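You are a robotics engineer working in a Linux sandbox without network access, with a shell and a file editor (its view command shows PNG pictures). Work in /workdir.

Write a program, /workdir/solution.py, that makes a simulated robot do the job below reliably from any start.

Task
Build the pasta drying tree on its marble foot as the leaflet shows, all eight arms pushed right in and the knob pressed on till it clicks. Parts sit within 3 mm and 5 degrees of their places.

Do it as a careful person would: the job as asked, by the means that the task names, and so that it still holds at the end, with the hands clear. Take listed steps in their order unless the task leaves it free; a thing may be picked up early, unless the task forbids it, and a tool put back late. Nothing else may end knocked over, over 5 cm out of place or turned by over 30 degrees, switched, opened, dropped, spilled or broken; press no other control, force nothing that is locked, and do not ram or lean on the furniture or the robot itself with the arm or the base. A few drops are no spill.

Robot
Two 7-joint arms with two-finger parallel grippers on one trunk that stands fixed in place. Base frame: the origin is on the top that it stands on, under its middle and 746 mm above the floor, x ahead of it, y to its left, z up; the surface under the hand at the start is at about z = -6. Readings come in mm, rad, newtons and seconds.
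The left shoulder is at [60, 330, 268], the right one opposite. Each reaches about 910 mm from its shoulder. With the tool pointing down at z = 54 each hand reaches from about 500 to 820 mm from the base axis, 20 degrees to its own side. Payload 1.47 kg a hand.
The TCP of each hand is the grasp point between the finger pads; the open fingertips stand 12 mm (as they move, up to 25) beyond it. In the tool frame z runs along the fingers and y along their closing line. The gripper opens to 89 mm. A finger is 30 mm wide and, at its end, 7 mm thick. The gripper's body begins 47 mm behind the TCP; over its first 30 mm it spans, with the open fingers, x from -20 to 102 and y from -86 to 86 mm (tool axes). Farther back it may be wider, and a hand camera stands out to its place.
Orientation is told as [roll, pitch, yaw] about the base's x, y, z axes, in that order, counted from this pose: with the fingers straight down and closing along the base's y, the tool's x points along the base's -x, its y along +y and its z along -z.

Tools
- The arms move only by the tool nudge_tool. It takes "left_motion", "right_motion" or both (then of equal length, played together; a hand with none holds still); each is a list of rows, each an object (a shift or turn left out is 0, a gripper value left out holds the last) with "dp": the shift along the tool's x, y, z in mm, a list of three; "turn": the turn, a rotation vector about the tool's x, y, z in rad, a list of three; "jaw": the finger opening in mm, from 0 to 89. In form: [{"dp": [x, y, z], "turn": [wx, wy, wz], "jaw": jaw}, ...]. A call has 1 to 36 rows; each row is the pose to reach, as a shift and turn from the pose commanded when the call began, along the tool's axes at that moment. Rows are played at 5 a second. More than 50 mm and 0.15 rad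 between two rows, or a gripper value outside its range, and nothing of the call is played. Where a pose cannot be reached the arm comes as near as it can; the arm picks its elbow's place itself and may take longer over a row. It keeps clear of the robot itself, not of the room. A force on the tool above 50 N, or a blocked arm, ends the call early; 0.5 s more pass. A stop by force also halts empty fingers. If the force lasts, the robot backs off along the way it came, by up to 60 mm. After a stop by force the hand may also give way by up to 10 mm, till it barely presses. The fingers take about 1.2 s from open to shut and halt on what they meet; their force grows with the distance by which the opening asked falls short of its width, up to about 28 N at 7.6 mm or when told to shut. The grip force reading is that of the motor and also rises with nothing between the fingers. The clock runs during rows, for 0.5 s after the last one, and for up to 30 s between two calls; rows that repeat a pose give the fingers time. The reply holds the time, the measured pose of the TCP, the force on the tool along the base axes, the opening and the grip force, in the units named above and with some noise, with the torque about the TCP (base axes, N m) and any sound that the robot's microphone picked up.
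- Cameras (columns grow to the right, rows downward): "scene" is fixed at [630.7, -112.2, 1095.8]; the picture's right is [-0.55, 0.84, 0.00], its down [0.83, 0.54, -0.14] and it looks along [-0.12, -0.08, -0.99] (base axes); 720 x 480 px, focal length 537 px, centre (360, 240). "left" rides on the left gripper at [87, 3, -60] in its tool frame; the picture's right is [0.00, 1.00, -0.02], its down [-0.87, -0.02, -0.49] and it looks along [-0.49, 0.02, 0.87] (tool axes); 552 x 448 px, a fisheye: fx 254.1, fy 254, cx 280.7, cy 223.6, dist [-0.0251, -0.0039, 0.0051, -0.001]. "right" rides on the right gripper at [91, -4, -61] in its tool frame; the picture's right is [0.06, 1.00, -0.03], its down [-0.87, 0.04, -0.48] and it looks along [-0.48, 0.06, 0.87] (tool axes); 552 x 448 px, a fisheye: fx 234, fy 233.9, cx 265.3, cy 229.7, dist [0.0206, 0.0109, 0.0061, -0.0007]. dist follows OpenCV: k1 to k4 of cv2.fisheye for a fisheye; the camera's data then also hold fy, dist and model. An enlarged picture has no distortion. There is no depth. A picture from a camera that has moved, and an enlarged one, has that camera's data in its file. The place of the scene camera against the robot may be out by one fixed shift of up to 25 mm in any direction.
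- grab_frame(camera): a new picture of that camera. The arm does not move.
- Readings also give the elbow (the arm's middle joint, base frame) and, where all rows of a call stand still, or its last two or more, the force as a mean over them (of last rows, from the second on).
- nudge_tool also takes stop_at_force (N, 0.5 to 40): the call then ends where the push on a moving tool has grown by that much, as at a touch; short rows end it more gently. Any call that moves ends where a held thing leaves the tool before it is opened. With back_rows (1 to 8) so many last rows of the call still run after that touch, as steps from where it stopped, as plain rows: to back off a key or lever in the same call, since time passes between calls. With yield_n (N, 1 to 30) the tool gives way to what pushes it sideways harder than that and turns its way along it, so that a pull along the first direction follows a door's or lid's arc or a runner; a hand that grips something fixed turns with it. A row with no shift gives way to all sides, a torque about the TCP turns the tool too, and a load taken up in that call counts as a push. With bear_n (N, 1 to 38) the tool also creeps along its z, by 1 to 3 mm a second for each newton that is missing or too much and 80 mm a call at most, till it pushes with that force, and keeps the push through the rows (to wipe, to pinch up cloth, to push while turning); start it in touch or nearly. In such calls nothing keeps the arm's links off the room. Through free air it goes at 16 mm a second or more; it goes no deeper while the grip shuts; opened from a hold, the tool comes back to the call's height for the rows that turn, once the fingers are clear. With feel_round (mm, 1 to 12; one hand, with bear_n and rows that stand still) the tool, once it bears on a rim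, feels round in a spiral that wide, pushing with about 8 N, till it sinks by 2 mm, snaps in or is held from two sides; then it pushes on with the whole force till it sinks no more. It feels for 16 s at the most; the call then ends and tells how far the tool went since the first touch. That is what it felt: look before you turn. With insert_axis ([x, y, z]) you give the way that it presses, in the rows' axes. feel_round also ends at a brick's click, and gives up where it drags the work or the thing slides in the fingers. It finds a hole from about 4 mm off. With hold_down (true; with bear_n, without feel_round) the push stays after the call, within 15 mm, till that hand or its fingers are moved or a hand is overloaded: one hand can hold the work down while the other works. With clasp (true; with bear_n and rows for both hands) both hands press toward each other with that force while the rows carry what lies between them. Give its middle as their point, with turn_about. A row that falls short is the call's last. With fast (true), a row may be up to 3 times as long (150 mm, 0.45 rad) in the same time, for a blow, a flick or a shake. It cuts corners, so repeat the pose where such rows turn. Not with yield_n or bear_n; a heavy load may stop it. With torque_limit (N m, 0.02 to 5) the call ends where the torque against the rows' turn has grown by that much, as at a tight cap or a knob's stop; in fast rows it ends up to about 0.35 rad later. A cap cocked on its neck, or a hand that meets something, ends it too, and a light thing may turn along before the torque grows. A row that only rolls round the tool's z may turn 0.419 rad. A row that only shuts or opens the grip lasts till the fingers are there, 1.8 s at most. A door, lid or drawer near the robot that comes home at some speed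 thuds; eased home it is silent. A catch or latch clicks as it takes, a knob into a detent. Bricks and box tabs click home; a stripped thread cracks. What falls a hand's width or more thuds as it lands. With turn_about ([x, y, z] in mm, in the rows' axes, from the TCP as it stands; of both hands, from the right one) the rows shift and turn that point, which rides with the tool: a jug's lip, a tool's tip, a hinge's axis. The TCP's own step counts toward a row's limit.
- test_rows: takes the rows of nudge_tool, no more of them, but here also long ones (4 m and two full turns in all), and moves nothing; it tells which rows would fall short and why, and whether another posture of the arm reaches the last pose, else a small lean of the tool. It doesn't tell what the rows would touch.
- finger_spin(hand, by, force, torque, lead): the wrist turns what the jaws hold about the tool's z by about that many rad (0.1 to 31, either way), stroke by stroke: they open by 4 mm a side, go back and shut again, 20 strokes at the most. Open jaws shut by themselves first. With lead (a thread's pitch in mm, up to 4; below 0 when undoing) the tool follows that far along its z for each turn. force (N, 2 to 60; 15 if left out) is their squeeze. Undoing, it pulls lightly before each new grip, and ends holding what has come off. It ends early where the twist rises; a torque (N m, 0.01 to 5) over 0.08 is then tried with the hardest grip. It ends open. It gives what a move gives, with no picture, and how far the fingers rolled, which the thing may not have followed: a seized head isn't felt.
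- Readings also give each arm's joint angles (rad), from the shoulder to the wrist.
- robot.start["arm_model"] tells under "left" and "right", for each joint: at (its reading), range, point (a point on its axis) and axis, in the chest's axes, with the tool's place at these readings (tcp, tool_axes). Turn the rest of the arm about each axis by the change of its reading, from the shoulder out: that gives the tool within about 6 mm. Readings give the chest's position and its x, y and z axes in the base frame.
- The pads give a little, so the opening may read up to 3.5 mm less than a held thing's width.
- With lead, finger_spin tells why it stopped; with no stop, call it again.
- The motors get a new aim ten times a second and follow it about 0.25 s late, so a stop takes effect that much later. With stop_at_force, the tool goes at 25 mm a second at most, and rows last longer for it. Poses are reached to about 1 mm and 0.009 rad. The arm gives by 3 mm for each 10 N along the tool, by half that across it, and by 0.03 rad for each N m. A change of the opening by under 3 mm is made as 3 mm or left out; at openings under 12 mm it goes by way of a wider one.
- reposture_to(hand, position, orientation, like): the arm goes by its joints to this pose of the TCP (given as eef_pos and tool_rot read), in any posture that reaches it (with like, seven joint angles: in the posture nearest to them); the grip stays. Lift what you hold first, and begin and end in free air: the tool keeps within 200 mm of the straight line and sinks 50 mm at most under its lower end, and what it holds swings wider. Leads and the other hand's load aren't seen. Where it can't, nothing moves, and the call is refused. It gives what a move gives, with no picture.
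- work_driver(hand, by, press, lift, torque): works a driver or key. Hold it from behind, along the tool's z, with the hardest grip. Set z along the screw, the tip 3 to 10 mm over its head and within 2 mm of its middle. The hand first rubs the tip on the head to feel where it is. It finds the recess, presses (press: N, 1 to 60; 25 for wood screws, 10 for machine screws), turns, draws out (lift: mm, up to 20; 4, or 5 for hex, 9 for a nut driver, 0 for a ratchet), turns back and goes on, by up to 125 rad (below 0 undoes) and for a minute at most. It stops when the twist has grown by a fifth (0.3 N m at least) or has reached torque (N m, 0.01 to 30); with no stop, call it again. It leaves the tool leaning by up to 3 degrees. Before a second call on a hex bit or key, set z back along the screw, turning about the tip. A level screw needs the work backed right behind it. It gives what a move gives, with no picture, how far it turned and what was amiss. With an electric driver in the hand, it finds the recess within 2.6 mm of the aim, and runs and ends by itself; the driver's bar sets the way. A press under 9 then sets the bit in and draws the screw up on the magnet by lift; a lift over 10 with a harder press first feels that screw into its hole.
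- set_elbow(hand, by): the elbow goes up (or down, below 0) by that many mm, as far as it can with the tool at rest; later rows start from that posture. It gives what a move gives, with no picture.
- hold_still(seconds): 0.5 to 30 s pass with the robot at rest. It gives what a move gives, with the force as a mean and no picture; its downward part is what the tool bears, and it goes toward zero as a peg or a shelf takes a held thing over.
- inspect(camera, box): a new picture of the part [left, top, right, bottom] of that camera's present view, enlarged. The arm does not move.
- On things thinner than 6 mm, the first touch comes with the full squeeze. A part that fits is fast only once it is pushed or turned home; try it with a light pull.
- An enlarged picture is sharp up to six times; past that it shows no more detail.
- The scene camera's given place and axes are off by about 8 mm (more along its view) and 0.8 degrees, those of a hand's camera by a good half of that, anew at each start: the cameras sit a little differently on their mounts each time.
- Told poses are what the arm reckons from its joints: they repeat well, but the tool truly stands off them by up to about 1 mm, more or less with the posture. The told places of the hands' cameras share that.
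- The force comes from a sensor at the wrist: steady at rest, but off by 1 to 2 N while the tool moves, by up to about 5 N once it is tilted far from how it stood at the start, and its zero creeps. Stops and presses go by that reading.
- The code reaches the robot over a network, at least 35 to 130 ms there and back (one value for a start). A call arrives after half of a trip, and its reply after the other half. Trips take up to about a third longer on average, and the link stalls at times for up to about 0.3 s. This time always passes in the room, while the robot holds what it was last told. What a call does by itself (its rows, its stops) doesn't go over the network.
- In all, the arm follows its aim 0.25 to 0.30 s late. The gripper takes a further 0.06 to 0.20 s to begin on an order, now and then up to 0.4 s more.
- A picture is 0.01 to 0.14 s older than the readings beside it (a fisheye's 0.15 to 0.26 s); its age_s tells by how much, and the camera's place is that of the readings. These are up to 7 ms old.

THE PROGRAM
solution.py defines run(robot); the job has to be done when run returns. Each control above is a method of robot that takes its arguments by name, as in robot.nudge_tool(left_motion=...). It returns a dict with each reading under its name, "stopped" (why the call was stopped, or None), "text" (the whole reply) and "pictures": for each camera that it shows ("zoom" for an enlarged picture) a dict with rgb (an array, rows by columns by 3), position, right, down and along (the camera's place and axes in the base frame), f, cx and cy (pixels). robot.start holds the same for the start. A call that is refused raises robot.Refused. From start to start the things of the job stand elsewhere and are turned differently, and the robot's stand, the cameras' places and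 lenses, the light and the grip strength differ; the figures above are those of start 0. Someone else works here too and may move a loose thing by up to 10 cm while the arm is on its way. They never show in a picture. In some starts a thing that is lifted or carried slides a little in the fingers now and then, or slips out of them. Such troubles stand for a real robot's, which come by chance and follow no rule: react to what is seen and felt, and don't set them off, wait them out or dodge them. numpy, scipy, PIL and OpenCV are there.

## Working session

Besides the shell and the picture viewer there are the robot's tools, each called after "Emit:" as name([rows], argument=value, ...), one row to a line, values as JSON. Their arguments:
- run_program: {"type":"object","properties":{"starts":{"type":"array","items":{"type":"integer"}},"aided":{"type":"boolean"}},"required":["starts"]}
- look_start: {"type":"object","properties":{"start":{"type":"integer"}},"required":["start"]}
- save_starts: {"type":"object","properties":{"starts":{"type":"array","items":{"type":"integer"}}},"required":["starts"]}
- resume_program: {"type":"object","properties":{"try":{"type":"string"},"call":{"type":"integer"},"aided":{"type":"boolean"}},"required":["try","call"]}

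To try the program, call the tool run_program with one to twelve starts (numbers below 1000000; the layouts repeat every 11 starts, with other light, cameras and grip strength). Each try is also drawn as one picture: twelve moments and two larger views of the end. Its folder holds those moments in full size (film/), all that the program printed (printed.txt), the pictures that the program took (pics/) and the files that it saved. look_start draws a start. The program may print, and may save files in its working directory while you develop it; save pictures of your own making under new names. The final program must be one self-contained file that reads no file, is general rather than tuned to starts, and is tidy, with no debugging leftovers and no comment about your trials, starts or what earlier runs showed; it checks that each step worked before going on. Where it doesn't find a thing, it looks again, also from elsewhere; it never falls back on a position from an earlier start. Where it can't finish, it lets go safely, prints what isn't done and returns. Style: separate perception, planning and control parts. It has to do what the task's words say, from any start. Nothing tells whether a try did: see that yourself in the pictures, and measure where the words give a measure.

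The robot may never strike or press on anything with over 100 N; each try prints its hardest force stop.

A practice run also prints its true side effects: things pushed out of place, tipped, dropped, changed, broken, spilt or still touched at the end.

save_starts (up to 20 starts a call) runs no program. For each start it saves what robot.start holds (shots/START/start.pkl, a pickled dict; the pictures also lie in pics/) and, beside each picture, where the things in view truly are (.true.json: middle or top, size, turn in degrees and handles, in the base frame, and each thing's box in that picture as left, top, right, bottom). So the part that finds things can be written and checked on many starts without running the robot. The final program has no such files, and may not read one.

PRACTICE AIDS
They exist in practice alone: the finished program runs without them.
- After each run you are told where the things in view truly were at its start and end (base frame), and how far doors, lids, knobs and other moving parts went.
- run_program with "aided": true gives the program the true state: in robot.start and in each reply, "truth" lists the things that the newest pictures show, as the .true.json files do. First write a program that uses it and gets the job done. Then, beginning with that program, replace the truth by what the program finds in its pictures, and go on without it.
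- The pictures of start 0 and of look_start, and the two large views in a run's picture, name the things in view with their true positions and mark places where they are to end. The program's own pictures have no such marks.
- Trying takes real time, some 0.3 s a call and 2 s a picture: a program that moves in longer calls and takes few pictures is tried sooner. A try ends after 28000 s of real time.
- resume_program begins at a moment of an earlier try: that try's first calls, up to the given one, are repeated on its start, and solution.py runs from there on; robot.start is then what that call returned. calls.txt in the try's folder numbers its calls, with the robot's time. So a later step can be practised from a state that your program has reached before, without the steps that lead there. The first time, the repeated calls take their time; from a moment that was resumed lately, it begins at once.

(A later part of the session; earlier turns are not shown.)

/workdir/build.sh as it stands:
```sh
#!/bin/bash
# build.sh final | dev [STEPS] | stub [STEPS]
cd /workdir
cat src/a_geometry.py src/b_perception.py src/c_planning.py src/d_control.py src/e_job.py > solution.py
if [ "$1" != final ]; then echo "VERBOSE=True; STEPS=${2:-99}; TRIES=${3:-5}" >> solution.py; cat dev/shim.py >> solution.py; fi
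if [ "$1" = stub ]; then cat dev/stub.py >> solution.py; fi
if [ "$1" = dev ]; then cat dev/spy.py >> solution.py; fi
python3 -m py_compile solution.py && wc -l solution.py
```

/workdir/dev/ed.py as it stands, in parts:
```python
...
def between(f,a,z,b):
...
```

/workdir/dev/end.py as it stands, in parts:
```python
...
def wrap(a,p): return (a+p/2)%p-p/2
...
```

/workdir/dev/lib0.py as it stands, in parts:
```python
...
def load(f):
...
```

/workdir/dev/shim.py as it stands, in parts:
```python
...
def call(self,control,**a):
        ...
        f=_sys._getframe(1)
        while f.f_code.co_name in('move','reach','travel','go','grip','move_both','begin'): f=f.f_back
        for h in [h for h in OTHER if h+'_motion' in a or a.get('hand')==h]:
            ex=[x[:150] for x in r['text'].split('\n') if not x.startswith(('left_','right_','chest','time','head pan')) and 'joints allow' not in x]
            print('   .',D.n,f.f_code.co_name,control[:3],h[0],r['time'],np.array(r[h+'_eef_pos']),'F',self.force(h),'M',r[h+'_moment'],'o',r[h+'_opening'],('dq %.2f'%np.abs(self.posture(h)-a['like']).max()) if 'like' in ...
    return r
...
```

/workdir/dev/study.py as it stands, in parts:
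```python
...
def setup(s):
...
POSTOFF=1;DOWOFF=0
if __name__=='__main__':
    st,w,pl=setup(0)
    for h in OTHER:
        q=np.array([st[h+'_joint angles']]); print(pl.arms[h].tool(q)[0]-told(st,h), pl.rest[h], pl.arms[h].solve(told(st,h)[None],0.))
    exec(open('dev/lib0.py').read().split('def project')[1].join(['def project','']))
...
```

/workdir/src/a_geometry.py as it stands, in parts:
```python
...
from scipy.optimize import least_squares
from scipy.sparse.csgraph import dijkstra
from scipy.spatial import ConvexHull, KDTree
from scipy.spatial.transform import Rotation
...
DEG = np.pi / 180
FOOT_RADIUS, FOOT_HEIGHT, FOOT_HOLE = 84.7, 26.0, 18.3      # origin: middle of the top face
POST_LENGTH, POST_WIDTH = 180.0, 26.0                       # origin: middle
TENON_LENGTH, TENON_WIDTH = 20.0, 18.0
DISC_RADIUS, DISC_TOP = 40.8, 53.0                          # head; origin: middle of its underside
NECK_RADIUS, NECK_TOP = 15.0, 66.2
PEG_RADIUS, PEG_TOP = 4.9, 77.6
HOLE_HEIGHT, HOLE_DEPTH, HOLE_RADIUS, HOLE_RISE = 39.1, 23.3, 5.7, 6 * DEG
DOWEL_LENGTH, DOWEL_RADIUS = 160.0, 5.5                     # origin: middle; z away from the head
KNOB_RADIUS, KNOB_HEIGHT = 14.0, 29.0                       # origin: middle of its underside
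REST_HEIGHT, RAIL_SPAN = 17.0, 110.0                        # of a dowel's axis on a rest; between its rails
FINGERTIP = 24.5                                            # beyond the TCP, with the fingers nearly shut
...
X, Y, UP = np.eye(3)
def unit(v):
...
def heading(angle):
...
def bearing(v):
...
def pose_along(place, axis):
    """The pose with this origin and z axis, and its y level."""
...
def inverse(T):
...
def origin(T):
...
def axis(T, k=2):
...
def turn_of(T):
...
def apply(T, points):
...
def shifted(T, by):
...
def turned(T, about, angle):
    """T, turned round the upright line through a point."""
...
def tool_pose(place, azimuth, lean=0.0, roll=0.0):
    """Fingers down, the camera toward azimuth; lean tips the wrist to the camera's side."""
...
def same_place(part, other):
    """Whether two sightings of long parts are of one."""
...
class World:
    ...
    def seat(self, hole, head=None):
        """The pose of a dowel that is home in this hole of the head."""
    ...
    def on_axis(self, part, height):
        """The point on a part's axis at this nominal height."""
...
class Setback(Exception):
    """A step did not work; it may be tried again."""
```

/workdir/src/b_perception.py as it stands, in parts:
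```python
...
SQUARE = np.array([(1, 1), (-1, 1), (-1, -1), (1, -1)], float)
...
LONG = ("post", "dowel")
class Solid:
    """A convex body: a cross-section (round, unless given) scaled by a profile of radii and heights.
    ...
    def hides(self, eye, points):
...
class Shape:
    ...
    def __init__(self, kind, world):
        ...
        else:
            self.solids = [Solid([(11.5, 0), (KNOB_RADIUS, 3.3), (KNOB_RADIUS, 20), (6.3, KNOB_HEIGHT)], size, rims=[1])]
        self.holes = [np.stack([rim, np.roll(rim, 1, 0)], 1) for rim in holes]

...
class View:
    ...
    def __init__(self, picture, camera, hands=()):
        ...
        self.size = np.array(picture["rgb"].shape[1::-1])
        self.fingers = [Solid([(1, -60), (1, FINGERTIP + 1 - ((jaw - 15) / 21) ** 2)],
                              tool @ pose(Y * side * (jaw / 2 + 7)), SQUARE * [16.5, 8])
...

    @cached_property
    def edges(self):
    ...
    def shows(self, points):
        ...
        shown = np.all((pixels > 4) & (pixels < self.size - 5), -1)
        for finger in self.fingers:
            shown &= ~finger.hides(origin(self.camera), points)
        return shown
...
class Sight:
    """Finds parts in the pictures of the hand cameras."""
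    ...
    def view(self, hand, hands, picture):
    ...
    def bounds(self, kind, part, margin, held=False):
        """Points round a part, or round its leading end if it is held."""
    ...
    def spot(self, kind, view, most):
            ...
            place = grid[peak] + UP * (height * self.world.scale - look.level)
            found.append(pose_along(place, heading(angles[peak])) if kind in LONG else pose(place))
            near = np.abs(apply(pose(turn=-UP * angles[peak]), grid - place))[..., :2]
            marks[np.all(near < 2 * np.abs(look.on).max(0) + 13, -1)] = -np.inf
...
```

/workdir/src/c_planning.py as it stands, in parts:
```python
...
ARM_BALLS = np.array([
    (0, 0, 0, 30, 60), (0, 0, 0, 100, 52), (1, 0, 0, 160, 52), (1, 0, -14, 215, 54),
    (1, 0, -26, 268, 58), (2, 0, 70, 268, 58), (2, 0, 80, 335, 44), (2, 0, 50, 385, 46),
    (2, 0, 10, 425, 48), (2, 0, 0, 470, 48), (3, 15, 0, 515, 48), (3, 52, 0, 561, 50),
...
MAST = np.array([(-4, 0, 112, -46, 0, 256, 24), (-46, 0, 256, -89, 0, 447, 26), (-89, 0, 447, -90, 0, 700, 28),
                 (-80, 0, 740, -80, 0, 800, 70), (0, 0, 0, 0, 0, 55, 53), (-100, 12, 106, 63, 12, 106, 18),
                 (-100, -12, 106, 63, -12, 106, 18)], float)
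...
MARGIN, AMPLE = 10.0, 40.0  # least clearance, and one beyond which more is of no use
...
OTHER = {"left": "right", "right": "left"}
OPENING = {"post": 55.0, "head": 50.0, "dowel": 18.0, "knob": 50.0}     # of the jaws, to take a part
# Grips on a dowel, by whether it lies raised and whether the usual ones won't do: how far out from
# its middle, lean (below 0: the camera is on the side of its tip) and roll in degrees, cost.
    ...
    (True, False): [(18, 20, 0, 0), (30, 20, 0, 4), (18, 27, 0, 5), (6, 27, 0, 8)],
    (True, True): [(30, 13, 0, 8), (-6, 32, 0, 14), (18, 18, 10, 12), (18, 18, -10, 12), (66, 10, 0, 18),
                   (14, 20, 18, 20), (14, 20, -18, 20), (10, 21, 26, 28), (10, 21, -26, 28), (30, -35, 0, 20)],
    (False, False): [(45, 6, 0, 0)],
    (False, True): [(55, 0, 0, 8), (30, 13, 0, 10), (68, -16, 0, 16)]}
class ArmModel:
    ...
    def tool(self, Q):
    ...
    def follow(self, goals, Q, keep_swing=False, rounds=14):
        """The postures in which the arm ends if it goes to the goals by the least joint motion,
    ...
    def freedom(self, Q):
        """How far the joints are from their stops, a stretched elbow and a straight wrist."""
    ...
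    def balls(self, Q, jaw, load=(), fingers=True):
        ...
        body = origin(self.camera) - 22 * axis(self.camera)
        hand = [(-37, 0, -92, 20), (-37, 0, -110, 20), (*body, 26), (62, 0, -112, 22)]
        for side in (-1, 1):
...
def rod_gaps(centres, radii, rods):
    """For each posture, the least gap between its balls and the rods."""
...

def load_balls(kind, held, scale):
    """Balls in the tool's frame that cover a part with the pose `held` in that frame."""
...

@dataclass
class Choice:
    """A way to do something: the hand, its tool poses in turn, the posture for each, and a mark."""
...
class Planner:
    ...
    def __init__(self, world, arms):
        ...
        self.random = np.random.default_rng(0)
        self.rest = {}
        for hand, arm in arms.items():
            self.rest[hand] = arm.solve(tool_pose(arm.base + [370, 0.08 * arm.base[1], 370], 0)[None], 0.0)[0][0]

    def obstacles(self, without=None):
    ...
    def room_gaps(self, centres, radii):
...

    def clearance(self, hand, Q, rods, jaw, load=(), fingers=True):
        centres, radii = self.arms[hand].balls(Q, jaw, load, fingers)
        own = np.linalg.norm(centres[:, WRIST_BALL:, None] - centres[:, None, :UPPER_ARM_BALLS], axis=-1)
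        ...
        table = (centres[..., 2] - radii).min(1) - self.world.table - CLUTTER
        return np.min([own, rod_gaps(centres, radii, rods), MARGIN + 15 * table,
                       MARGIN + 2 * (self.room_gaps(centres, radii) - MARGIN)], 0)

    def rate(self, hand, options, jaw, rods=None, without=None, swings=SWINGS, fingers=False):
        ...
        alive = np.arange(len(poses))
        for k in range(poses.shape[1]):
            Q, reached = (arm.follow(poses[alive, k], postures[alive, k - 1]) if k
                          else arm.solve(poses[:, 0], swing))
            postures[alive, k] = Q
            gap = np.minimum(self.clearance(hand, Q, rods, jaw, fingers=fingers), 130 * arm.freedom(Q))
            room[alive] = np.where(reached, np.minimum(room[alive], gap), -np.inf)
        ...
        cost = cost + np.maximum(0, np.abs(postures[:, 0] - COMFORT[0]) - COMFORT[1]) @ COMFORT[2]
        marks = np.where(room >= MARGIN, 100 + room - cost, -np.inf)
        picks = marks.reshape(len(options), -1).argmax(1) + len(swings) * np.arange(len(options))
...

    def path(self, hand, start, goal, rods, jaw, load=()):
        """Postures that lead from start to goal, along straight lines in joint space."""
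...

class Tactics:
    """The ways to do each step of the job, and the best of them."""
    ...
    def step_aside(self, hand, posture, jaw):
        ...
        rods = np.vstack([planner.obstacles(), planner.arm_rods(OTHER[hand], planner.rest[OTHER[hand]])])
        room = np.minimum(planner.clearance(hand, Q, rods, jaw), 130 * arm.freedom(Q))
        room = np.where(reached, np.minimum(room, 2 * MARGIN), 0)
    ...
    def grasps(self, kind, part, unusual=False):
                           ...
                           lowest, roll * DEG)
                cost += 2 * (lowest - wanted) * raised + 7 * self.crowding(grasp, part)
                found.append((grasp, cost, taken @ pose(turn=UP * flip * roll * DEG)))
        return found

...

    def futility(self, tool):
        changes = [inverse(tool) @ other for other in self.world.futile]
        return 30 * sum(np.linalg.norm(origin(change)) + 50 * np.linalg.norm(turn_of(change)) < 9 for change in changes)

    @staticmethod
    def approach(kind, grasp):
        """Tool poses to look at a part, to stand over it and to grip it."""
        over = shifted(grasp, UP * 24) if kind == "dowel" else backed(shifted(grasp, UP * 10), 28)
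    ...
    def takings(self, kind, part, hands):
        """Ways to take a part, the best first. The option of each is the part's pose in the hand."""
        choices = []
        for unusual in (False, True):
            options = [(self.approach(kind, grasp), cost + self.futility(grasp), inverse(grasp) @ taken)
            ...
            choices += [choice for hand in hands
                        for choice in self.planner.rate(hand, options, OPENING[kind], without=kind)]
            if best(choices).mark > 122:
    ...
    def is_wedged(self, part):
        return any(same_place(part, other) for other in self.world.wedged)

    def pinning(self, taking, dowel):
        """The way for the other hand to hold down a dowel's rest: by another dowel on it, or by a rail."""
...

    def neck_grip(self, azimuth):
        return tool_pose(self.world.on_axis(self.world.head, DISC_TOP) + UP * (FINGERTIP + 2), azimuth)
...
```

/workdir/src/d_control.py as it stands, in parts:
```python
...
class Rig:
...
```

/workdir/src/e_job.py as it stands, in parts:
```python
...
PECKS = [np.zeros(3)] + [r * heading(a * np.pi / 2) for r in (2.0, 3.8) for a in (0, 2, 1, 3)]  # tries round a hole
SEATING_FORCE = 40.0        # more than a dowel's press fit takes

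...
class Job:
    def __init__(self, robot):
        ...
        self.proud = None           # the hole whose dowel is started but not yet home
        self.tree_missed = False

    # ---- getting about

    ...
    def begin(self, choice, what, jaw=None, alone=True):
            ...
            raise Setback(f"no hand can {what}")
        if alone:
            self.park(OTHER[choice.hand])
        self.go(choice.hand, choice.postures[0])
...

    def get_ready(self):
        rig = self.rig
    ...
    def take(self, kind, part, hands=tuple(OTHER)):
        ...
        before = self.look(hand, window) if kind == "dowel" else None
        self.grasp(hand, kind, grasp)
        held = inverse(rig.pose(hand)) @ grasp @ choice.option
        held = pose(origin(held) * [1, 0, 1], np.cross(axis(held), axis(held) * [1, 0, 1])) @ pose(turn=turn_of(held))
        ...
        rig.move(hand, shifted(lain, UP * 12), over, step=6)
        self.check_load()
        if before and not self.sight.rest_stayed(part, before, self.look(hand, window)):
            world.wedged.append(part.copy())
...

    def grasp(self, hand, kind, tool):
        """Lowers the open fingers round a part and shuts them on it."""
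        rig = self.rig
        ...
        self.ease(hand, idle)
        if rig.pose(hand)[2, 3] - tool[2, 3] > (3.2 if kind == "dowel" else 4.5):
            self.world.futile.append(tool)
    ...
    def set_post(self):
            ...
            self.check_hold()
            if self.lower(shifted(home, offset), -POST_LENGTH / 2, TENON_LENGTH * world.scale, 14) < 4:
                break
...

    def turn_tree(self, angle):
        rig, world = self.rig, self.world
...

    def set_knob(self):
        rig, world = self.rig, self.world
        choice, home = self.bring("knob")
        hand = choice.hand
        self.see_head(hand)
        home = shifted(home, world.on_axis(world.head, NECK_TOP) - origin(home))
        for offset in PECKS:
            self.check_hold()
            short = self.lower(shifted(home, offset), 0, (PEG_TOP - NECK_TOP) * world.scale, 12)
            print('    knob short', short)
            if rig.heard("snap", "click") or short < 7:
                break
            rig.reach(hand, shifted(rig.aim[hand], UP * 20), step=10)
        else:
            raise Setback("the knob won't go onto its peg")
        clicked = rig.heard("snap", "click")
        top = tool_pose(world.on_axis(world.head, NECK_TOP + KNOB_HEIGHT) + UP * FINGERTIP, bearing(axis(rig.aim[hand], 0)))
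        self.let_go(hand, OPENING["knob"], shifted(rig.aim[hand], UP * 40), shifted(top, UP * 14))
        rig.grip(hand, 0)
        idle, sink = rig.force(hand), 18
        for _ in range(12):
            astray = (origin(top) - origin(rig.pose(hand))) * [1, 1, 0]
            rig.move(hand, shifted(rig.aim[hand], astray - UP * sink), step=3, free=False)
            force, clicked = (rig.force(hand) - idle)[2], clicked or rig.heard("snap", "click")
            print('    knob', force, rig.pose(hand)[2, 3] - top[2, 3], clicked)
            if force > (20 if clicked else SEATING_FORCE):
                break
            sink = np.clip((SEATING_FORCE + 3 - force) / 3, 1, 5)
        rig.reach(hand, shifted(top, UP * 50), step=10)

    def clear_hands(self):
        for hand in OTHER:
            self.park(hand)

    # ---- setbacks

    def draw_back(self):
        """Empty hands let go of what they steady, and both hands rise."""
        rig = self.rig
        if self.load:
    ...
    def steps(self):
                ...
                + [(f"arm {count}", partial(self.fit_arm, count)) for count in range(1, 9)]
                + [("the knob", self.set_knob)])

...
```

```bash
cd /workdir && cat > /tmp/e1.py <<'EOF'
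import sys; sys.path.insert(0,'dev'); from ed import *
# 1. shapes
sub('b','Solid([(11.5, 0), (KNOB_RADIUS, 3.3), (KNOB_RADIUS, 20), (6.3, KNOB_HEIGHT)], size, rims=[1])]',
 'Solid([(11.2, 0), (KNOB_RADIUS, 3.5), (KNOB_RADIUS, 18.6), (12.8, 21.1), (6.1, KNOB_HEIGHT)],\n                                 size, rims=[1])]')
sub('a','KNOB_RADIUS, KNOB_HEIGHT = 14.0, 29.0 ','KNOB_RADIUS, KNOB_HEIGHT = 13.9, 28.6 ')
sub('a','POST_LENGTH, POST_WIDTH = 180.0, 26.0','POST_LENGTH, POST_WIDTH = 180.0, 25.8')
sub('a','TENON_LENGTH, TENON_WIDTH = 20.0, 18.0','TENON_LENGTH, TENON_WIDTH = 20.0, 17.5')
sub('a','84.7, 26.0, 18.3','84.7, 26.0, 18.4')
sub('a','from scipy.sparse.csgraph import dijkstra\n','')
# 4. collision model
sub('c','''    (0, 0, 0, 30, 60), (0, 0, 0, 100, 52), (1, 0, 0, 160, 52), (1, 0, -14, 215, 54),
    (1, 0, -26, 268, 58), (2, 0, 70, 268, 58),''','''    (0, 0, 0, 30, 78), (0, 0, 0, 100, 70), (1, 0, 0, 160, 59), (1, 0, -14, 215, 61),
    (1, 0, -26, 268, 65), (2, 0, 70, 268, 62),''')
sub('c','hand = [(-37, 0, -92, 20), (-37, 0, -110, 20),','hand = [(-37, 0, -92, 23), (-37, 0, -110, 23),')
sub('c','''    def clearance(self, hand, Q, rods, jaw, load=(), fingers=True):
''','''    def gaps(self, hand, Q, rods, jaw, load=(), fingers=True):
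        """For each posture, an arm's clearance from itself, the rods, the table and the room."""
''')
sub('c','''        return np.min([own, rod_gaps(centres, radii, rods), MARGIN + 15 * table,
                       MARGIN + 2 * (self.room_gaps(centres, radii) - MARGIN)], 0)''','''        return np.column_stack([own, rod_gaps(centres, radii, rods), MARGIN + 15 * table,
                                MARGIN + 2 * (self.room_gaps(centres, radii) - MARGIN)])''')
sub('c','self.clearance(hand, Q, rods, jaw, fingers=fingers), 130','self.gaps(hand, Q, rods, jaw, fingers=fingers).min(1), 130')
sub('c','planner.clearance(hand, Q, rods, jaw), 130','planner.gaps(hand, Q, rods, jaw).min(1), 130')
between('c','    def path(self, hand, start, goal','class Tactics:','''    def vias(self, hand, start, goal, spread):
        """Random postures by which a way from start to goal may lead, those of the least detour first."""
        arm, random = self.arms[hand], self.random
        seeds = start + np.clip(random.uniform(-0.4, 1.4, (200, 1)), 0, 1) * (goal - start)
        seeds[::2, 6] = random.uniform(*sorted([start[6], goal[6]]), 100)
        tools = arm.tool(seeds)
        tools[:, :2, 3] += random.normal(0, spread, (200, 2)) * random.uniform(0, 1, (200, 1))
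        tools[:, 2, 3] += (400 - tools[:, 2, 3]) * random.uniform(0, 1, 200)
        raised = seeds + random.normal(0, spread / 400, (200, 7))
        raised[:, 1:6] += (self.rest[hand] - seeds)[:, 1:6] * random.uniform(0, 1.1, (200, 1))
        vias = np.vstack([arm.follow(tools, seeds, rounds=5)[0], raised, self.rest[hand]])
        vias = vias[arm.freedom(vias) > 0.05]
        return vias[np.argsort(apart(vias, start) + apart(vias, goal))]

    def path(self, hand, start, goal, rods, jaw, load=()):
        """Postures that lead from start to goal, along straight lines in joint space."""
        gaps = partial(self.gaps, hand, rods=np.vstack([self.obstacles(), rods]), jaw=jaw, load=load)
        ends = np.array([start, goal])
        at_ends = gaps(ends)

        def free(Q, margin):
            near_ends = at_ends - 3 + 20 * apart(Q[:, None], ends)[..., None]
            return np.all(gaps(Q) >= np.minimum(margin, near_ends.min(1)), 1)

        for margin, spread in ((2 * MARGIN, 60), (MARGIN, 100), (MARGIN, 200), (MARGIN / 3, 150), (MARGIN / 3, 300)):
            route = find_route(start, goal, self.vias(hand, start, goal, spread), partial(free, margin=margin))
            if route:
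                return route
        raise Setback(f"the {hand} arm has no free way")


''')
sub('c','''def load_balls(kind''','''def apart(posture, other):
    """A distance between postures in which joints count by how far they move the arm."""
    return np.linalg.norm((posture - other) * [1, 1, 0.8, 0.8, 0.5, 0.5, 0.25], axis=-1)


def find_route(start, goal, vias, free):
    """Grows branches of free postures from both ends toward the vias till two can be joined, and cuts
    the corners off the route so found. Gives its postures after the start, or None."""
    def line(a, b):
        return np.linspace(a, b, int(apart(a, b) / 0.018) + 3)

    def nearest(tree, posture):
        return tree[apart(np.array([branch[-1] for branch in tree]), posture).argmin()]

    def grown(branch, via):
        steps = line(branch[-1], via)
        return branch + [steps[max(0, np.logical_and.accumulate(free(steps)).sum() - 2)]]

    def pruned(route):
        far = next(k for k in range(len(route) - 1, 0, -1) if k == 1 or free(line(route[0], route[k])).all())
        return [route[far]] + (pruned(route[far:]) if far < len(route) - 1 else [])

    if free(line(start, goal)).all():
        return [goal]
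    outward, homeward = [[start]], [[goal]]
    for via in vias[free(vias)]:
        for tree in (outward, homeward):
            tree.append(grown(nearest(tree, via), via))
            first, last = nearest(outward, tree[-1][-1]), nearest(homeward, tree[-1][-1])
            if free(line(first[-1], last[-1])).all():
                return pruned(first + last[::-1])
    return None


def load_balls(kind''')
EOF
python3 /tmp/e1.py; sed -i 's/outward, homeward/from_start, from_goal/g; s/nearest(outward,/nearest(from_start,/; s/nearest(homeward,/nearest(from_goal,/' src/c_planning.py
cat > /tmp/w.py <<'EOF'
exec(open('dev/study.py').read().split("if __name__")[0])
import glob
for r in sorted(glob.glob('runs/02[678]_*')):
    L=pickle.load(open(r+'/log.pkl','rb'))
    es=[e for e in L if e['f']=='state' and e['step']==3] or [e for e in L if e['f']=='end']
    w=es[0]['world']; n=int(r.split('start')[1])
    print(r,'L',n%11,es[0]['f'],'s %.3f t %.1f'%(w['scale'],w['table']),{k:len(v) for k,v in w['loose'].items()})
    if r[5:8]=='028' and n in(1,10,7,2):
        for d in w['loose']['dowel']: print('    ',origin(d)-[0,0,w['table']],'yaw %.1f rise %.1f'%(wrap(bearing(axis(d)),np.pi)/DEG,np.arcsin(d[2,2])/DEG))
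EOF
python3 /tmp/w.py
```

```text
Traceback (most recent call last):
  File "/tmp/w.py", line 6, in <module>
    w=es[0]['world']; n=int(r.split('start')[1])
      ~~^^^
IndexError: list index out of range
```

```bash
cd /workdir && sed -i "s/    w=es\[0\]/    if not es: continue\n    w=es[0]/" /tmp/w.py && python3 /tmp/w.py
```

```text
runs/027_start0 L 0 state s 0.953 t -5.3 {'post': 1, 'head': 1, 'dowel': 8, 'knob': 1}
runs/027_start1 L 1 state s 0.958 t -8.4 {'post': 1, 'head': 1, 'dowel': 8, 'knob': 1}
runs/027_start3 L 3 state s 1.033 t -9.9 {'post': 1, 'head': 1, 'dowel': 8, 'knob': 1}
runs/027_start6 L 6 state s 1.008 t -8.1 {'post': 1, 'head': 1, 'dowel': 8, 'knob': 1}
runs/028_start0 L 0 state s 0.955 t -5.0 {'post': 1, 'head': 1, 'dowel': 8, 'knob': 1}
runs/028_start1 L 1 state s 0.961 t -8.5 {'post': 1, 'head': 1, 'dowel': 8, 'knob': 1}
     [160.28  66.04   6.44] yaw 60.6 rise -2.6
     [124.82  86.85   8.23] yaw 60.7 rise -1.8
     [195.96  45.44   5.46] yaw 60.3 rise -3.1
     [ 712.82 -208.69   15.39] yaw 34.9 rise 0.5
     [236.78  18.93   6.15] yaw 52.0 rise -2.8
     [ 689.71 -174.69   12.8 ] yaw 38.8 rise -3.1
     [ 735.12 -241.23   15.79] yaw 34.3 rise 0.0
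     [ 761.75 -275.03    9.27] yaw 35.6 rise 7.5
runs/028_start10 L 10 state s 0.961 t -5.5 {'post': 1, 'head': 1, 'dowel': 8, 'knob': 1}
     [215.82  83.74  12.01] yaw 16.0 rise -0.9
     [227.7   45.58  13.39] yaw 16.1 rise -0.7
     [212.45 125.05  11.36] yaw 16.1 rise -1.6
     [192.4  161.6   11.34] yaw 16.1 rise -1.3
     [ 544.17 -181.29   16.95] yaw 16.6 rise -0.5
     [ 559.63 -227.01   15.82] yaw 24.4 rise -0.4
     [ 576.98 -264.47   15.2 ] yaw 25.8 rise 0.5
     [ 599.7  -297.01   15.8 ] yaw 24.7 rise 0.1
runs/028_start2 L 2 state s 0.932 t -6.1 {'post': 1, 'head': 1, 'dowel': 8, 'knob': 1}
     [ 593.6  -210.87   15.15] yaw 46.3 rise 1.0
     [197.28 155.69   8.16] yaw 40.7 rise -3.4
     [223.31 125.55   8.12] yaw 40.4 rise -2.9
     [171.34 185.74   9.  ] yaw 41.0 rise -2.9
     [ 623.24 -240.67   13.02] yaw 44.1 rise -0.5
     [135.97 233.12   5.73] yaw 35.3 rise 4.5
     [ 663.86 -272.47   15.66] yaw 45.5 rise 0.3
     [ 678.67 -294.74   14.99] yaw 46.2 rise 1.2
runs/028_start3 L 3 state s 1.038 t -9.9 {'post': 1, 'head': 1, 'dowel': 8, 'knob': 1}
runs/028_start4 L 4 state s 1.057 t -4.3 {'post': 1, 'head': 1, 'dowel': 8, 'knob': 1}
runs/028_start7 L 7 state s 0.947 t -2.8 {'post': 1, 'head': 1, 'dowel': 8, 'knob': 1}
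     [ 590.34 -108.16   13.22] yaw 51.1 rise -0.5
     [ 653.73 -157.4    12.96] yaw 50.8 rise -0.6
     [ 621.68 -132.5    13.5 ] yaw 51.1 rise -0.4
     [146.1  171.37  14.55] yaw 84.2 rise 0.3
     [185.63 167.2   13.93] yaw 84.4 rise -0.4
     [108.85 175.9   14.99] yaw 83.0 rise -3.3
     [224.31 162.73   9.38] yaw 85.3 rise 5.4
     [ 685.14 -181.82   13.26] yaw 50.5 rise -0.7
runs/028_start8 L 8 state s 1.000 t -8.8 {'post': 1, 'head': 1, 'dowel': 8, 'knob': 1}
```

```bash
cd /workdir && cat > /tmp/e2.py <<'EOF'
import sys; sys.path.insert(0,'dev'); from ed import *
# own hand as a screen
between('b','        self.fingers = [Solid(','    @cached_property','''        self.screens = []
        for tool, jaw in hands:
            self.screens += [Solid([(1, -60), (1, FINGERTIP + 1 - ((jaw - 15) / 21) ** 2)],
                                   tool @ pose(Y * side * (jaw / 2 + 7)), SQUARE * [16.5, 8]) for side in (-1, 1)]
            self.screens.append(Solid([(1, -140), (1, -45)], tool, SQUARE * [20, 53 + 0.37 * jaw]))

''')
sub('b','''        for finger in self.fingers:
            shown &= ~finger.hides(''','''        for screen in self.screens:
            shown &= ~screen.hides(''')
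sub('b','''            found.append(pose_along(place, heading(angles[peak])) if kind in LONG else pose(place))
''','''            if view.shows(grid[peak][None])[0]:
                found.append(pose_along(place, heading(angles[peak])) if kind in LONG else pose(place))
''')
# planner: jaws per pose, futile postures
sub('c','''        self.rest = {}
''','''        self.rest = {}
        self.balked = []            # hands and postures that they have failed to reach
''')
sub('c','''        for k in range(poses.shape[1]):
            Q, reached''','''        for k, opening in enumerate(np.broadcast_to(jaw, poses.shape[1])):
            Q, reached''')
sub('c','self.gaps(hand, Q, rods, jaw, fingers=fingers).min(1), 130','self.gaps(hand, Q, rods, opening, fingers=fingers).min(1), 130')
sub('c','''        marks = np.where(room >= MARGIN''','''        cost += sum(20 * (apart(postures[:, 0], posture) < 0.2) for side, posture in self.balked if side == hand)
        marks = np.where(room >= MARGIN''')
sub('c','''                        for choice in self.planner.rate(hand, options, OPENING[kind], without=kind)]''',
'''                        for choice in self.planner.rate(hand, options, jaws, without=kind)]''')
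sub('c','''        choices = []
        for unusual in''','''        choices, jaws = [], [PEEPING, OPENING[kind], OPENING[kind]]
        for unusual in''')
sub('c','''# Grips on a dowel, by''','''PEEPING = 56.0              # opening of the jaws, to see a part between them
# Grips on a dowel, by''')
between('c','    (True, True): [','    (False, False)','''    (True, True): [(30, 13, 0, 7), (31, 7, 0, 9), (45, 6, 0, 13), (18, 18, 10, 12), (18, 18, -10, 12), (68, 10, 0, 18),
                   (14, 20, 18, 20), (14, 20, -18, 20), (10, 21, 26, 28), (10, 21, -26, 28), (30, -35, 0, 20)],
''')
between('c','    def futility(self','    @staticmethod','''    def futility(self, tool):
        """The cost of trying again where, or just as, it has been tried in vain."""
        changes = [inverse(tool) @ other for other in self.world.futile]
        return sum((12 + 18 * (np.linalg.norm(turn_of(change)) < 9 * DEG)) * (np.linalg.norm(origin(change)) < 16)
                   for change in changes)

''')
sub('c','''    def pinning(self, taking''','''    def unhooking(self, dowel):
        """Moves that free a dowel from its rest. One that lies askew may be jammed between the lugs of
        a rail, so one end is raised after the other: first the one that lies farther from its neighbours."""
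        world = self.world
        ends = np.array([world.on_axis(dowel, z) for z in (-RAIL_SPAN / 2, RAIL_SPAN / 2)])
        mates = [other for other in world.seen_dowels
                 if np.linalg.norm(origin(other) - origin(dowel)) < 150 and not same_place(other, dowel)]
        splay = np.median([np.diff(np.abs(apply(inverse(mate), ends)[:, 1])) for mate in mates] or [0])
        failures = sum(same_place(dowel, other) for other in world.wedged)
        if abs(splay) < 5 and not failures:
            return []
        jammed, free = ends if (splay > 0) == (failures % 2 == 0) else ends[::-1]
        hinge = 7 * DEG * unit(np.cross(free - jammed, UP))
        first = pose(jammed, hinge) @ pose(-jammed)
        return [first, first @ pose(free, -hinge) @ pose(-free)]

    def pinning(self, taking''')
sub('c','''        return any(same_place(part, other) for other in self.world.wedged)''','''        return sum(same_place(part, other) for other in self.world.wedged) in (2, 3)''')
# job
between('e','PECKS = ','SEATING_FORCE','''PECKS = 1.9 * np.array([(0, 0, 0), X, -X, Y, -Y, 2 * X, -2 * X, X + Y, -X - Y, X - Y, Y - X])    # tries round a hole
''')
between('e','''        if alone:
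            self.park(OTHER''','    def get_ready','''        rig, hand = self.rig, choice.hand
        if alone:
            self.park(OTHER[hand])
        if jaw is not None and jaw < rig.opening(hand) - 8:
            rig.grip(hand, jaw)
        try:
            self.go(hand, choice.postures[0])
            rig.reach(hand, choice.poses[0], jaw=jaw)
        except Setback:
            self.planner.balked.append((hand, choice.postures[0]))
            raise
        return hand

''')
between('e','''        self.grasp(hand, kind, grasp)
''','        self.check_load()\n        if before','''        held = choice.option
        depth = FINGERTIP - held[2, 3] + held[0, 3] * held[2, 2] / held[0, 2] if kind == "dowel" else 5.7
        self.grasp(hand, kind, grasp, depth - 1.2)
        held = inverse(rig.pose(hand)) @ grasp @ held
        held = pose(origin(held) * [1, 0, 1], np.cross(axis(held), axis(held) * [1, 0, 1])) @ pose(turn=turn_of(held))
        self.load, lain = Load(hand, kind, held), rig.aim[hand]
        moves = self.tactics.unhooking(part) if kind == "dowel" else []
        if moves:
            rig.move(hand, *(move @ lain for move in moves), step=1.2)
        rig.move(hand, shifted(lain, UP * 14), over, step=6)
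''')
sub('e','''    def grasp(self, hand, kind, tool):
        """Lowers the open fingers round a part and shuts them on it."""''','''    def grasp(self, hand, kind, tool, slack=4.5):
        """Lowers the open fingers round a part, to within slack of a pose, and shuts them on it."""''')
sub('e','> (3.2 if kind == "dowel" else 4.5):','> slack:')
sub('e','self.lower(shifted(home, offset), -POST_LENGTH / 2','self.lower(home @ pose(offset), -POST_LENGTH / 2')
sub('e','''        self.tree_missed = False

    # ---- getting''','''        self.knob_sits = self.knob_clicked = False
        self.tree_missed = False

    # ---- getting''')
between('e','    def set_knob(self):','    def clear_hands','''    def set_knob(self):
        rig, world = self.rig, self.world
        if self.knob_sits:
            return
        choice, home = self.bring("knob")
        hand = choice.hand
        self.see_head(hand)
        home = shifted(home, world.on_axis(world.head, NECK_TOP) - origin(home))
        for offset in PECKS:
            self.check_hold()
            if self.lower(shifted(home, choice.poses[0][:3, :3] @ offset), 0, (PEG_TOP - NECK_TOP) * world.scale, 4) < 7:
                break
            rig.reach(hand, shifted(rig.aim[hand], UP * 20), step=10)
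        else:
            raise Setback("the knob won't go onto its peg")
        self.knob_sits, self.knob_clicked = True, rig.heard("snap", "click")
        self.let_go(hand, OPENING["knob"], shifted(rig.aim[hand], UP * 45))

    def press_knob(self):
        """Presses on the knob with the shut fingertips, harder and harder, till it has clicked."""
        rig = self.rig
        choice = self.tactics.pressing({hand: rig.posture(hand) for hand in OTHER})
        hand, top = self.begin(choice, "press the knob", jaw=0), choice.poses[1]
        rig.reach(hand, shifted(top, UP * 10), step=10)
        idle, sink = rig.force(hand), 12
        for _ in range(12):
            astray = (origin(top) - origin(rig.pose(hand))) * [1, 1, 0]
            rig.move(hand, shifted(rig.aim[hand], astray - UP * sink), step=3, free=False)
            force = (rig.force(hand) - idle)[2]
            self.knob_clicked |= rig.heard("snap", "click")
            print('    knob', np.round([force, rig.pose(hand)[2, 3] - top[2, 3]], 1), self.knob_clicked)
            if force > (20 if self.knob_clicked else SEATING_FORCE):
                break
            sink = np.clip((SEATING_FORCE + 3 - force) / 3, 1, 4)
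        rig.reach(hand, choice.poses[0], step=10)
        if not self.knob_clicked:
            raise Setback("the knob has not clicked")

''')
sub('e','''[("the knob", self.set_knob)])''','''[("the knob", self.set_knob), ("pressing the knob on", self.press_knob)])''')
sub('c','''    def neck_grip(self''','''    def pressing(self, postures):
        """The way to press on the knob's top, from near one of the arms' present postures."""
        top = self.world.on_axis(self.world.head, NECK_TOP + KNOB_HEIGHT) + UP * FINGERTIP
        options = [([tool_pose(top + UP * rise, azimuth * DEG) for rise in (40, 0)], 0, None) for azimuth in range(0, 360, 30)]
        return max((choice for hand in OTHER for choice in self.planner.rate(hand, options, 0, without="tree")),
                   key=lambda choice: choice.mark - 8 * apart(choice.postures[0], postures[choice.hand]))

    def neck_grip(self''')
EOF
python3 /tmp/e2.py && ./build.sh dev
cat > dev/fake.py <<'EOF'
"""kinematic dry run: python3 dev/fake.py SEED LAYOUTS..."""
import pickle,time,sys,glob; sys.path.insert(0,"/workdir")
for f in sorted(glob.glob('/workdir/src/*.py')): exec(compile(open(f).read(),f,'exec'))
src=open('/workdir/dev/study.py').read().split("if __name__")[0].split('\n',2)[2]; exec(src)
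LOGGED={0:'028_start0',1:'028_start1',2:'028_start2',3:'028_start3',4:'028_start4',6:'027_start6',7:'028_start7',8:'028_start8',10:'028_start10'}
class FRig(Rig):
    def __init__(self,robot):
        self.reading=dict(robot.start,stopped=None,text='heard: snap'); self.offset={h:np.zeros(3) for h in OTHER}
        self.P={h:Rig.pose(self,h) for h in OTHER}; self.aim=dict(self.P); self.hops=0; self.worst=(99,''); self.legs=[]
    def pose(self,h): return self.P[h].copy()
    def put(self,h,Q):
        J=self.job; pl=J.planner; o=OTHER[h]
        self.reading[h+'_joint angles']=Q[-1]; self.P[h]=self.aim[h]=J.arms[h].tool(Q[-1:])[0]
        g=pl.gaps(h,Q,np.vstack([MAST,pl.arm_rods(o,self.posture(o),self.opening(o))]),self.opening(h),fingers=False)[:,:2].min()
        f=sys._getframe(1)
        while f.f_code.co_name in('move','reach','travel','go','grip','move_both'): f=f.f_back
        self.worst=min(self.worst,(int(g),f.f_code.co_name))
    def move(self,h,*goals,step=25.,jaw=None,guard=None,free=True):
        arm=self.job.arms[h]; Q=[self.posture(h)]; last=self.aim[h]
        if jaw is not None: self.reading[h+'_opening']=jaw
        for g in goals:
            c=inverse(last)@g; n=int(np.linalg.norm(origin(c))/25+np.linalg.norm(turn_of(c))/.13)+1
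            for k in range(1,n+1):
                q,ok=arm.follow((last@pose(origin(c)*k/n,turn_of(c)*k/n))[None],Q[-1][None])
                if not ok[0] or np.minimum(q-arm.low,arm.high-q).min()<0: self.put(h,np.array(Q)); self.reading['stopped']='ik'; return False
                Q.append(q[0])
            last=g
        self.put(h,np.array(Q)); return True
    def twist(self,*a): pass
    def move_both(self,sh,count=3): return all([self.move(h,shifted(self.aim[h],s)) for h,s in sh.items()])
    def grip(self,h,jaw):
        f=sys._getframe(1); k=f.f_locals.get('kind') if f.f_code.co_name=='grasp' else 'dowel' if f.f_code.co_name=='turn_tree' else None
        self.reading[h+'_opening']=WIDTH[k]*self.job.world.scale if k else jaw; return self.opening(h)
    def travel(self,h,arm,postures,share=1):
        self.legs.append(len(postures))
        for g in postures:
            self.hops+=int(np.abs((g-self.posture(h))/HOP).max())+1; self.put(h,np.linspace(self.posture(h),g,30))
class FJob(Job):
    def look(self,*a): return None
    def see(self,h,k,guess,*a): return guess
    def check_hold(self): pass
    def fit_load(self,v): return True
    def sight_dowel(self,hand,holder,hole):
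        for gap in(45,14): self.rig.reach(hand,self.world.seat(hole)@pose(UP*(HOLE_DEPTH+gap))@inverse(self.load.held))
    def feed(self,h,o,out): self.rig.reach(h,shifted(self.rig.aim[h],-18*out)); return 18
    def push_end(self,h,o,seat): self.rig.reach(h,self.tactics.push_pose(seat)); return -2
    def shift_foot(self,hand,post): Job.shift_foot(self,hand,post)
    def survey(self,w): raise Setback('survey')
def make(L,seed):
    global Rig
    st,w,_=setup(L); R=np.random.default_rng([L,seed])
    if L in LOGGED:
        lw=[e for e in pickle.load(open(f'/workdir/runs/{LOGGED[L]}/log.pkl','rb')) if e['f']=='state' and e['step']==3][0]['world']
        w.loose['dowel']=[pose_along([*origin(d)[:2],w.table+w.scale*(11.5 if abs(d[2,2])>.056 else 17)],unit(axis(d)*[1,1,0])+UP*(abs(d[2,2])>.056)*.11*np.sign(d[2,2])) for d in lw['loose']['dowel']]
    if seed:
        k=R.uniform(.93,1.06)/w.scale; w.scale*=k; t=R.uniform(-12,0); J=0 if seed<100 else 1
        G=pose([300,0,0]+J*R.normal(0,20,3)*[1,1,0],UP*J*R.normal(0,.08))@pose([-300,0,0])
        for p in [w.foot]+sum(w.loose.values(),[]): p[2,3]=t+(p[2,3]-w.table)*k; p[:2,3]+=R.normal(0,1,2); p[:]=G@p
        if J:
            for p in [w.foot]+w.loose['post']: p[:]=turned(p,origin(p),R.uniform(0,6.3))
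        w.table=t
    S=Sight.__new__(Sight); S.world=w
    w.outline=[c[:2] for k,ps in [('foot',[w.foot]),*w.loose.items()] for p in ps for c in S.bounds(k,p,-5)]; w.seen_dowels=[d.copy() for d in w.loose['dowel']]
    keep=Rig; Rig=type('X',(),dict(__new__=lambda c,r:FRig(r),pose=keep.pose)); job=FJob(type('R',(),dict(start=st))); Rig=keep
    vars(job.world).update(vars(w)); job.rig.job=job; job.sight.fit_loose=lambda k,g,v:g.copy()
    return job
if __name__=='__main__':
  for seed in eval(sys.argv[1]):
    for L in map(int,sys.argv[2:]):
        job=make(L,seed); t0=time.time(); out=[]; _p=print
        print=lambda *a: out.append(name+':'+str(a[0])[9:50]) if 'Setback' in str(a[0]) else None
        turns=[]; tt=job.turn_tree; job.turn_tree=lambda a:(turns.append(round(a/DEG)),tt(a))
        for name,step in job.steps()+[('leave',job.leave)]:
            if name.startswith('finding'): continue
            if not job.attempt(step): out.append('GAVE UP'); pickle.dump((vars(job.world),job.rig.reading,job.load and vars(job.load)),open(f'/tmp/fail_{L}_{seed}.pkl','wb')); break
        print=_p
        print('L',L,'seed',seed,'s%.2f'%job.world.scale,'hops',job.rig.hops,'legs',max(job.rig.legs),'worst',job.rig.worst,'turns',turns,'t',int(time.time()-t0),[f'{k}x{len(list(g))}' for k,g in itertools.groupby(out)],flush=True)
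EOF
export OMP_NUM_THREADS=1 OPENBLAS_NUM_THREADS=1; (python3 dev/fake.py [0] 0 1 2 3 4 > /tmp/f1.txt 2>&1 &  python3 dev/fake.py [0] 5 6 7 8 9 10 > /tmp/f2.txt 2>&1; wait); cat /tmp/f1.txt /tmp/f2.txt | cut -c1-400
```

```text
2105 solution.py
L 0 seed 0 s0.96 hops 88 legs 3 worst (19, 'press_dowel') turns [-30, -15, -75, -60] t 7 []
L 1 seed 0 s0.96 hops 110 legs 5 worst (19, 'press_dowel') turns [-45, 150, -30, 60, 90, 90] t 16 []
L 2 seed 0 s0.93 hops 115 legs 5 worst (10, 'grasp') turns [45, 90, 45, 90, 90] t 20 ['arm 8:the fingers met something above the dowelx2']
L 3 seed 0 s1.04 hops 113 legs 4 worst (15, 'begin') turns [15, 45, -15, 90, 90] t 27 ['the knob:the right arm has no free way.x1', 'the knob:the left arm has no free way.x1']
L 4 seed 0 s1.06 hops 120 legs 5 worst (10, 'park') turns [-15, -75, 15, 30, 75, 90] t 19 []
L 5 seed 0 s0.94 hops 91 legs 3 worst (13, 'press_dowel') turns [60, -45, 105] t 7 []
L 6 seed 0 s1.01 hops 104 legs 4 worst (16, 'press_dowel') turns [-15, 30, 15, 30] t 8 []
L 7 seed 0 s0.95 hops 76 legs 3 worst (24, 'feed') turns [-45, -45] t 24 ['arm 8:the fingers met something above the dowelx3', 'arm 8:no dowel can be brought to a hole.x5', 'GAVE UPx1']
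L 8 seed 0 s1.00 hops 105 legs 3 worst (21, 'begin') turns [75, 90, -30, -90, 165] t 17 []
L 9 seed 0 s1.05 hops 105 legs 5 worst (16, 'press_dowel') turns [-45, -75, 30, 90] t 8 []
L 10 seed 0 s0.96 hops 113 legs 5 worst (17, 'begin') turns [-45, -45, -90, -90] t 22 []
```

```bash
cd /workdir && cat > /tmp/e3.py <<'EOF'
import sys; sys.path.insert(0,'dev'); from ed import *
sub('c','''@dataclass
class Choice:''','''def bite(held):
    """How far the fingertips reach beyond the axis of a dowel with this pose in the tool's frame."""
    return FINGERTIP - held[2, 3] + held[0, 3] * held[2, 2] / held[0, 2]


@dataclass
class Choice:''')
sub('c','''                cost += 2 * (lowest - wanted) * raised + 7 * self.crowding(grasp, part)
                found.append((grasp, cost, taken @ pose(turn=UP * flip * roll * DEG)))''','''                cost += 2 * (lowest - wanted) * raised + 7 * self.crowding(grasp, part)
                if bite(inverse(grasp) @ taken) > 2:
                    found.append((grasp, cost, taken @ pose(turn=UP * flip * roll * DEG)))''')
between('e','''        held = choice.option
''','''        held = pose(origin(held)''','''        self.grasp(hand, kind, grasp, bite(choice.option) - 1 if kind == "dowel" else 4.5)
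        held = inverse(rig.pose(hand)) @ grasp @ choice.option
''')
EOF
python3 /tmp/e3.py; cat > /tmp/d.py <<'EOF'
import sys; sys.argv=['x']; exec(open('dev/fake.py').read().split("if __name__=='__main__'")[0])
def load(L,seed):
    job=make(L,seed); w,r,l=pickle.load(open(f'/tmp/fail_{L}_{seed}.pkl','rb')); vars(job.world).update(w); job.rig.reading=r; return job
job=load(7,0); w=job.world; tc=job.tactics; pl=job.planner; d=w.loose['dowel'][0]
print(origin(d),axis(d),origin(w.head))
for u in(False,True):
    for g,c,t in tc.grasps('dowel',d,u):
        h=inverse(g)@t
        print('end%+d al %d lean %d roll %d bite %.1f'%(np.sign(axis(t)[1]),apply(inverse(t),origin(g))[2],np.degrees(np.arcsin(-g[2,0])),np.degrees(np.arcsin(g[2,1])),bite(h)),[why(pl,x,tc.approach('dowel',g),18,without='tree') for x in OTHER])
EOF
python3 /tmp/d.py | cut -c1-200
```

```text
[108.85 175.9    7.89] [ 0.12  0.99 -0.11] [430.99 -69.01 154.21]
end-1 al 23 lean 13 roll 0 bite 6.1 [(-35, 'room b12@0 sw-0.6'), (-3, 'obst b27@1 sw1.2')]
end-1 al 34 lean 13 roll 0 bite 6.1 [(-11, 'room b12@0 sw-0.6'), (-13, 'obst b27@1 sw1.2')]
end-1 al 26 lean 20 roll 0 bite 4.5 [(-7, 'obst b27@1 sw0.6'), (-10, 'obst b27@1 sw1.2')]
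end-1 al 14 lean 20 roll 0 bite 4.5 [(0, 'obst b27@1 sw0.0'), (0, 'obst b27@1 sw1.2')]
end+1 al 31 lean 13 roll 0 bite 3.3 [(-999, 'ik1'), (-50, 'arm b22@2 sw1.2')]
end+1 al 44 lean 12 roll 0 bite 2.1 [(-999, 'ik1'), (-49, 'arm b31@0 sw1.2')]
end-1 al 32 lean 6 roll 0 bite 7.8 [(-98, 'room b12@0 sw-0.6'), (-4, 'obst b27@2 sw1.2')]
end-1 al 31 lean 0 roll 0 bite 9.3 [(-166, 'room b12@0 sw-0.6'), (3, 'obst b27@2 sw1.2')]
end-1 al 44 lean 0 roll 0 bite 9.4 [(-150, 'room b12@0 sw-0.6'), (-6, 'obst b27@2 sw1.2')]
end-1 al 22 lean 11 roll -9 bite 6.2 [(-77, 'room b11@0 sw0.6'), (-5, 'obst b27@1 sw1.2')]
end-1 al 22 lean 11 roll 9 bite 6.2 [(9, 'obst b27@1 sw-0.6'), (6, 'obst b27@1 sw0.0')]
end-1 al 67 lean 3 roll 0 bite 8.5 [(-58, 'room b12@0 sw-0.6'), (-25, 'obst b27@2 sw1.2')]
end-1 al 20 lean 13 roll -17 bite 3.3 [(-12, 'obst b27@1 sw0.6'), (-4, 'obst b27@1 sw1.2')]
end-1 al 20 lean 13 roll 18 bite 3.3 [(17, 'obst b27@1 sw-1.2'), (13, 'obst b27@1 sw0.6')]
end-1 al 40 lean -28 roll 0 bite 2.6 [(10, 'obst b26@2 sw1.2'), (10, 'obst b26@2 sw-1.2')]
```

```bash
cd /workdir && python3 dev/x2.py | tr '|' '\n' | grep -a "mast\|Counter" | tr '\n' '|'; echo; python3 dev/x2.py | tr '|' '\n' | grep -av "mast\|Counter" | awk -F'\\.\\.' '$3+0>5' | tr '\n' '|'; echo; cat dev/x1.py
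```

```text
Counter({'the arm would meet the other arm': 245, "the arm would meet the robot's b": 212, 'the arm is stretched': 19, 'joint 2, 4 at its end (1 is at t': 7, 'joint 4 at its end (1 is at the ': 1})|mast0-cam body n6 -24..-19..-13 | mast1-cam body n2 -21..-20..-19 | mast5-body1 body n8 -41..-29..-20 | mast5-box body n2 -37..-36..-34 | mast5-cam body n1 -24..-24..-24 | mast5-f2 body n1 -23..-23..-23 | mast5-link body n1 -22..-22..-22 | mast6-body1 body n4 -40..-34..-12 | mast6-cam body n1 -23..-23..-23 | mast6-f2 body n3 -23..-13..-5 | mast6-link body n1 -28..-28..-28 |
 o0-f2 body n17 -3..7..13 | o0-knuckle body n1 12..12..12 | o1-f2 body n5 0..3..10 | o1-knuckle body n12 0..5..13 | o2-f2 arm n1 7..7..7 | o2-knuckle arm n3 6..10..10 | o2-knuckle body n1 6..6..6 | o3-box arm n5 0..5..8 | o3-cam arm n2 -8..0..6 | o3-knuckle arm n2 2..6..11 | o4-box arm n3 7..9..9 | o5-19 body n65 -31..-7..10 | o5-22 body n3 0..1..6 | o5-23 arm n40 -11..-1..9 | o5-body1 arm n13 -5..0..6 | o5-body3 arm n21 -7..0..7 | o5-box arm n23 -6..0..6 | o5-cam arm n14 -19..-5..6 | o5-cam2 arm n8 -10..-5..6 | o5-knuckle arm n25 -11..-1..6 | o6-19 arm n4 -10..-4..8 | own0-f2 body n6 0..5..11 | own2-f2 body n1 6..6..6 | own2-knuckle body n3 6..11..13 | own5-20 body n27 -19..-9..6 | own5-box body n4 -21..-5..7 | own5-box2 body n2 0..3..8 | own5-knuckle body n2 5..8..10|

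import pickle,time
def run(robot):
    job=Job(robot); rig,pl,w=job.rig,job.planner,job.world
    job.get_ready(); w.outline=[(500,-250),(450,150)]
    rnd=np.random.default_rng(int(abs(robot.start['left_eef_pos'][0]*1000+robot.start['pictures']['left']['position'][1]*100))); out=[]; t0=time.time()
    while time.time()-t0<420:
        hand=['left','right'][rnd.integers(2)]; arm=job.arms[hand]; o=OTHER[hand]; jaw=[18,50,50][rnd.integers(3)]
        target=[np.zeros(3),job.arms[o].base,job.arms[o].base,arm.base][rnd.integers(4)]
        rods=np.vstack([pl.obstacles(),pl.arm_rods(o,pl.rest[o])])
        for _ in range(200):
            a=rnd.uniform(-1.9,1.9); T=tool_pose(target+heading(a)*rnd.uniform(150,260)+UP*125,rnd.uniform(0,7),rnd.choice([0,0,.2,.35,-.3]))
            Q,ok=arm.solve(T[None],rnd.choice([0,.6,-.6]))
            if ok[0] and arm.freedom(Q)[0]>.25 and abs(Q[0,0])<1.6 and 35<pl.clearance(hand,Q,rods,jaw)[0]: break
        else: continue
        try:
            job.park(o); rig.grip(hand,jaw); job.go(hand,Q[0])
        except Setback as e: print(e); continue
        T=rig.aim[hand]
        for k in range(7):
            down=-UP*rnd.choice([0,50,95,-60]); d=heading(a+np.pi+rnd.normal()*.5)
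            P=[shifted(T,down*.5),shifted(T,down)]+[shifted(T,down+d*3.5*j) for j in range(1,35)]
            r=robot.test_rows(**{hand+'_motion':[rig.row(hand,p) for p in P]})
            out.append(dict(hand=hand,q=rig.posture(hand),qo=rig.posture(o),jaw=rig.opening(hand),jawo=rig.opening(o),P=P,text=r['text']))
    pickle.dump(out,open('x.pkl','wb')); print(len(out),[o['text'] for o in out[:3]])
```

```bash
cd /workdir && ls runs/028_start7/film | tail -4; python3 -c "
import cv2
im=cv2.imread('shots/7/pics/000_scene.png'); print(im.shape); cv2.imwrite('pics/s.png',cv2.resize(im[0:260,400:720],None,fx=3,fy=3,interpolation=cv2.INTER_CUBIC))"
```

```text
08_606s.png
09_751s.png
10_878s.png
11_938s.png
(480, 720, 3)
```

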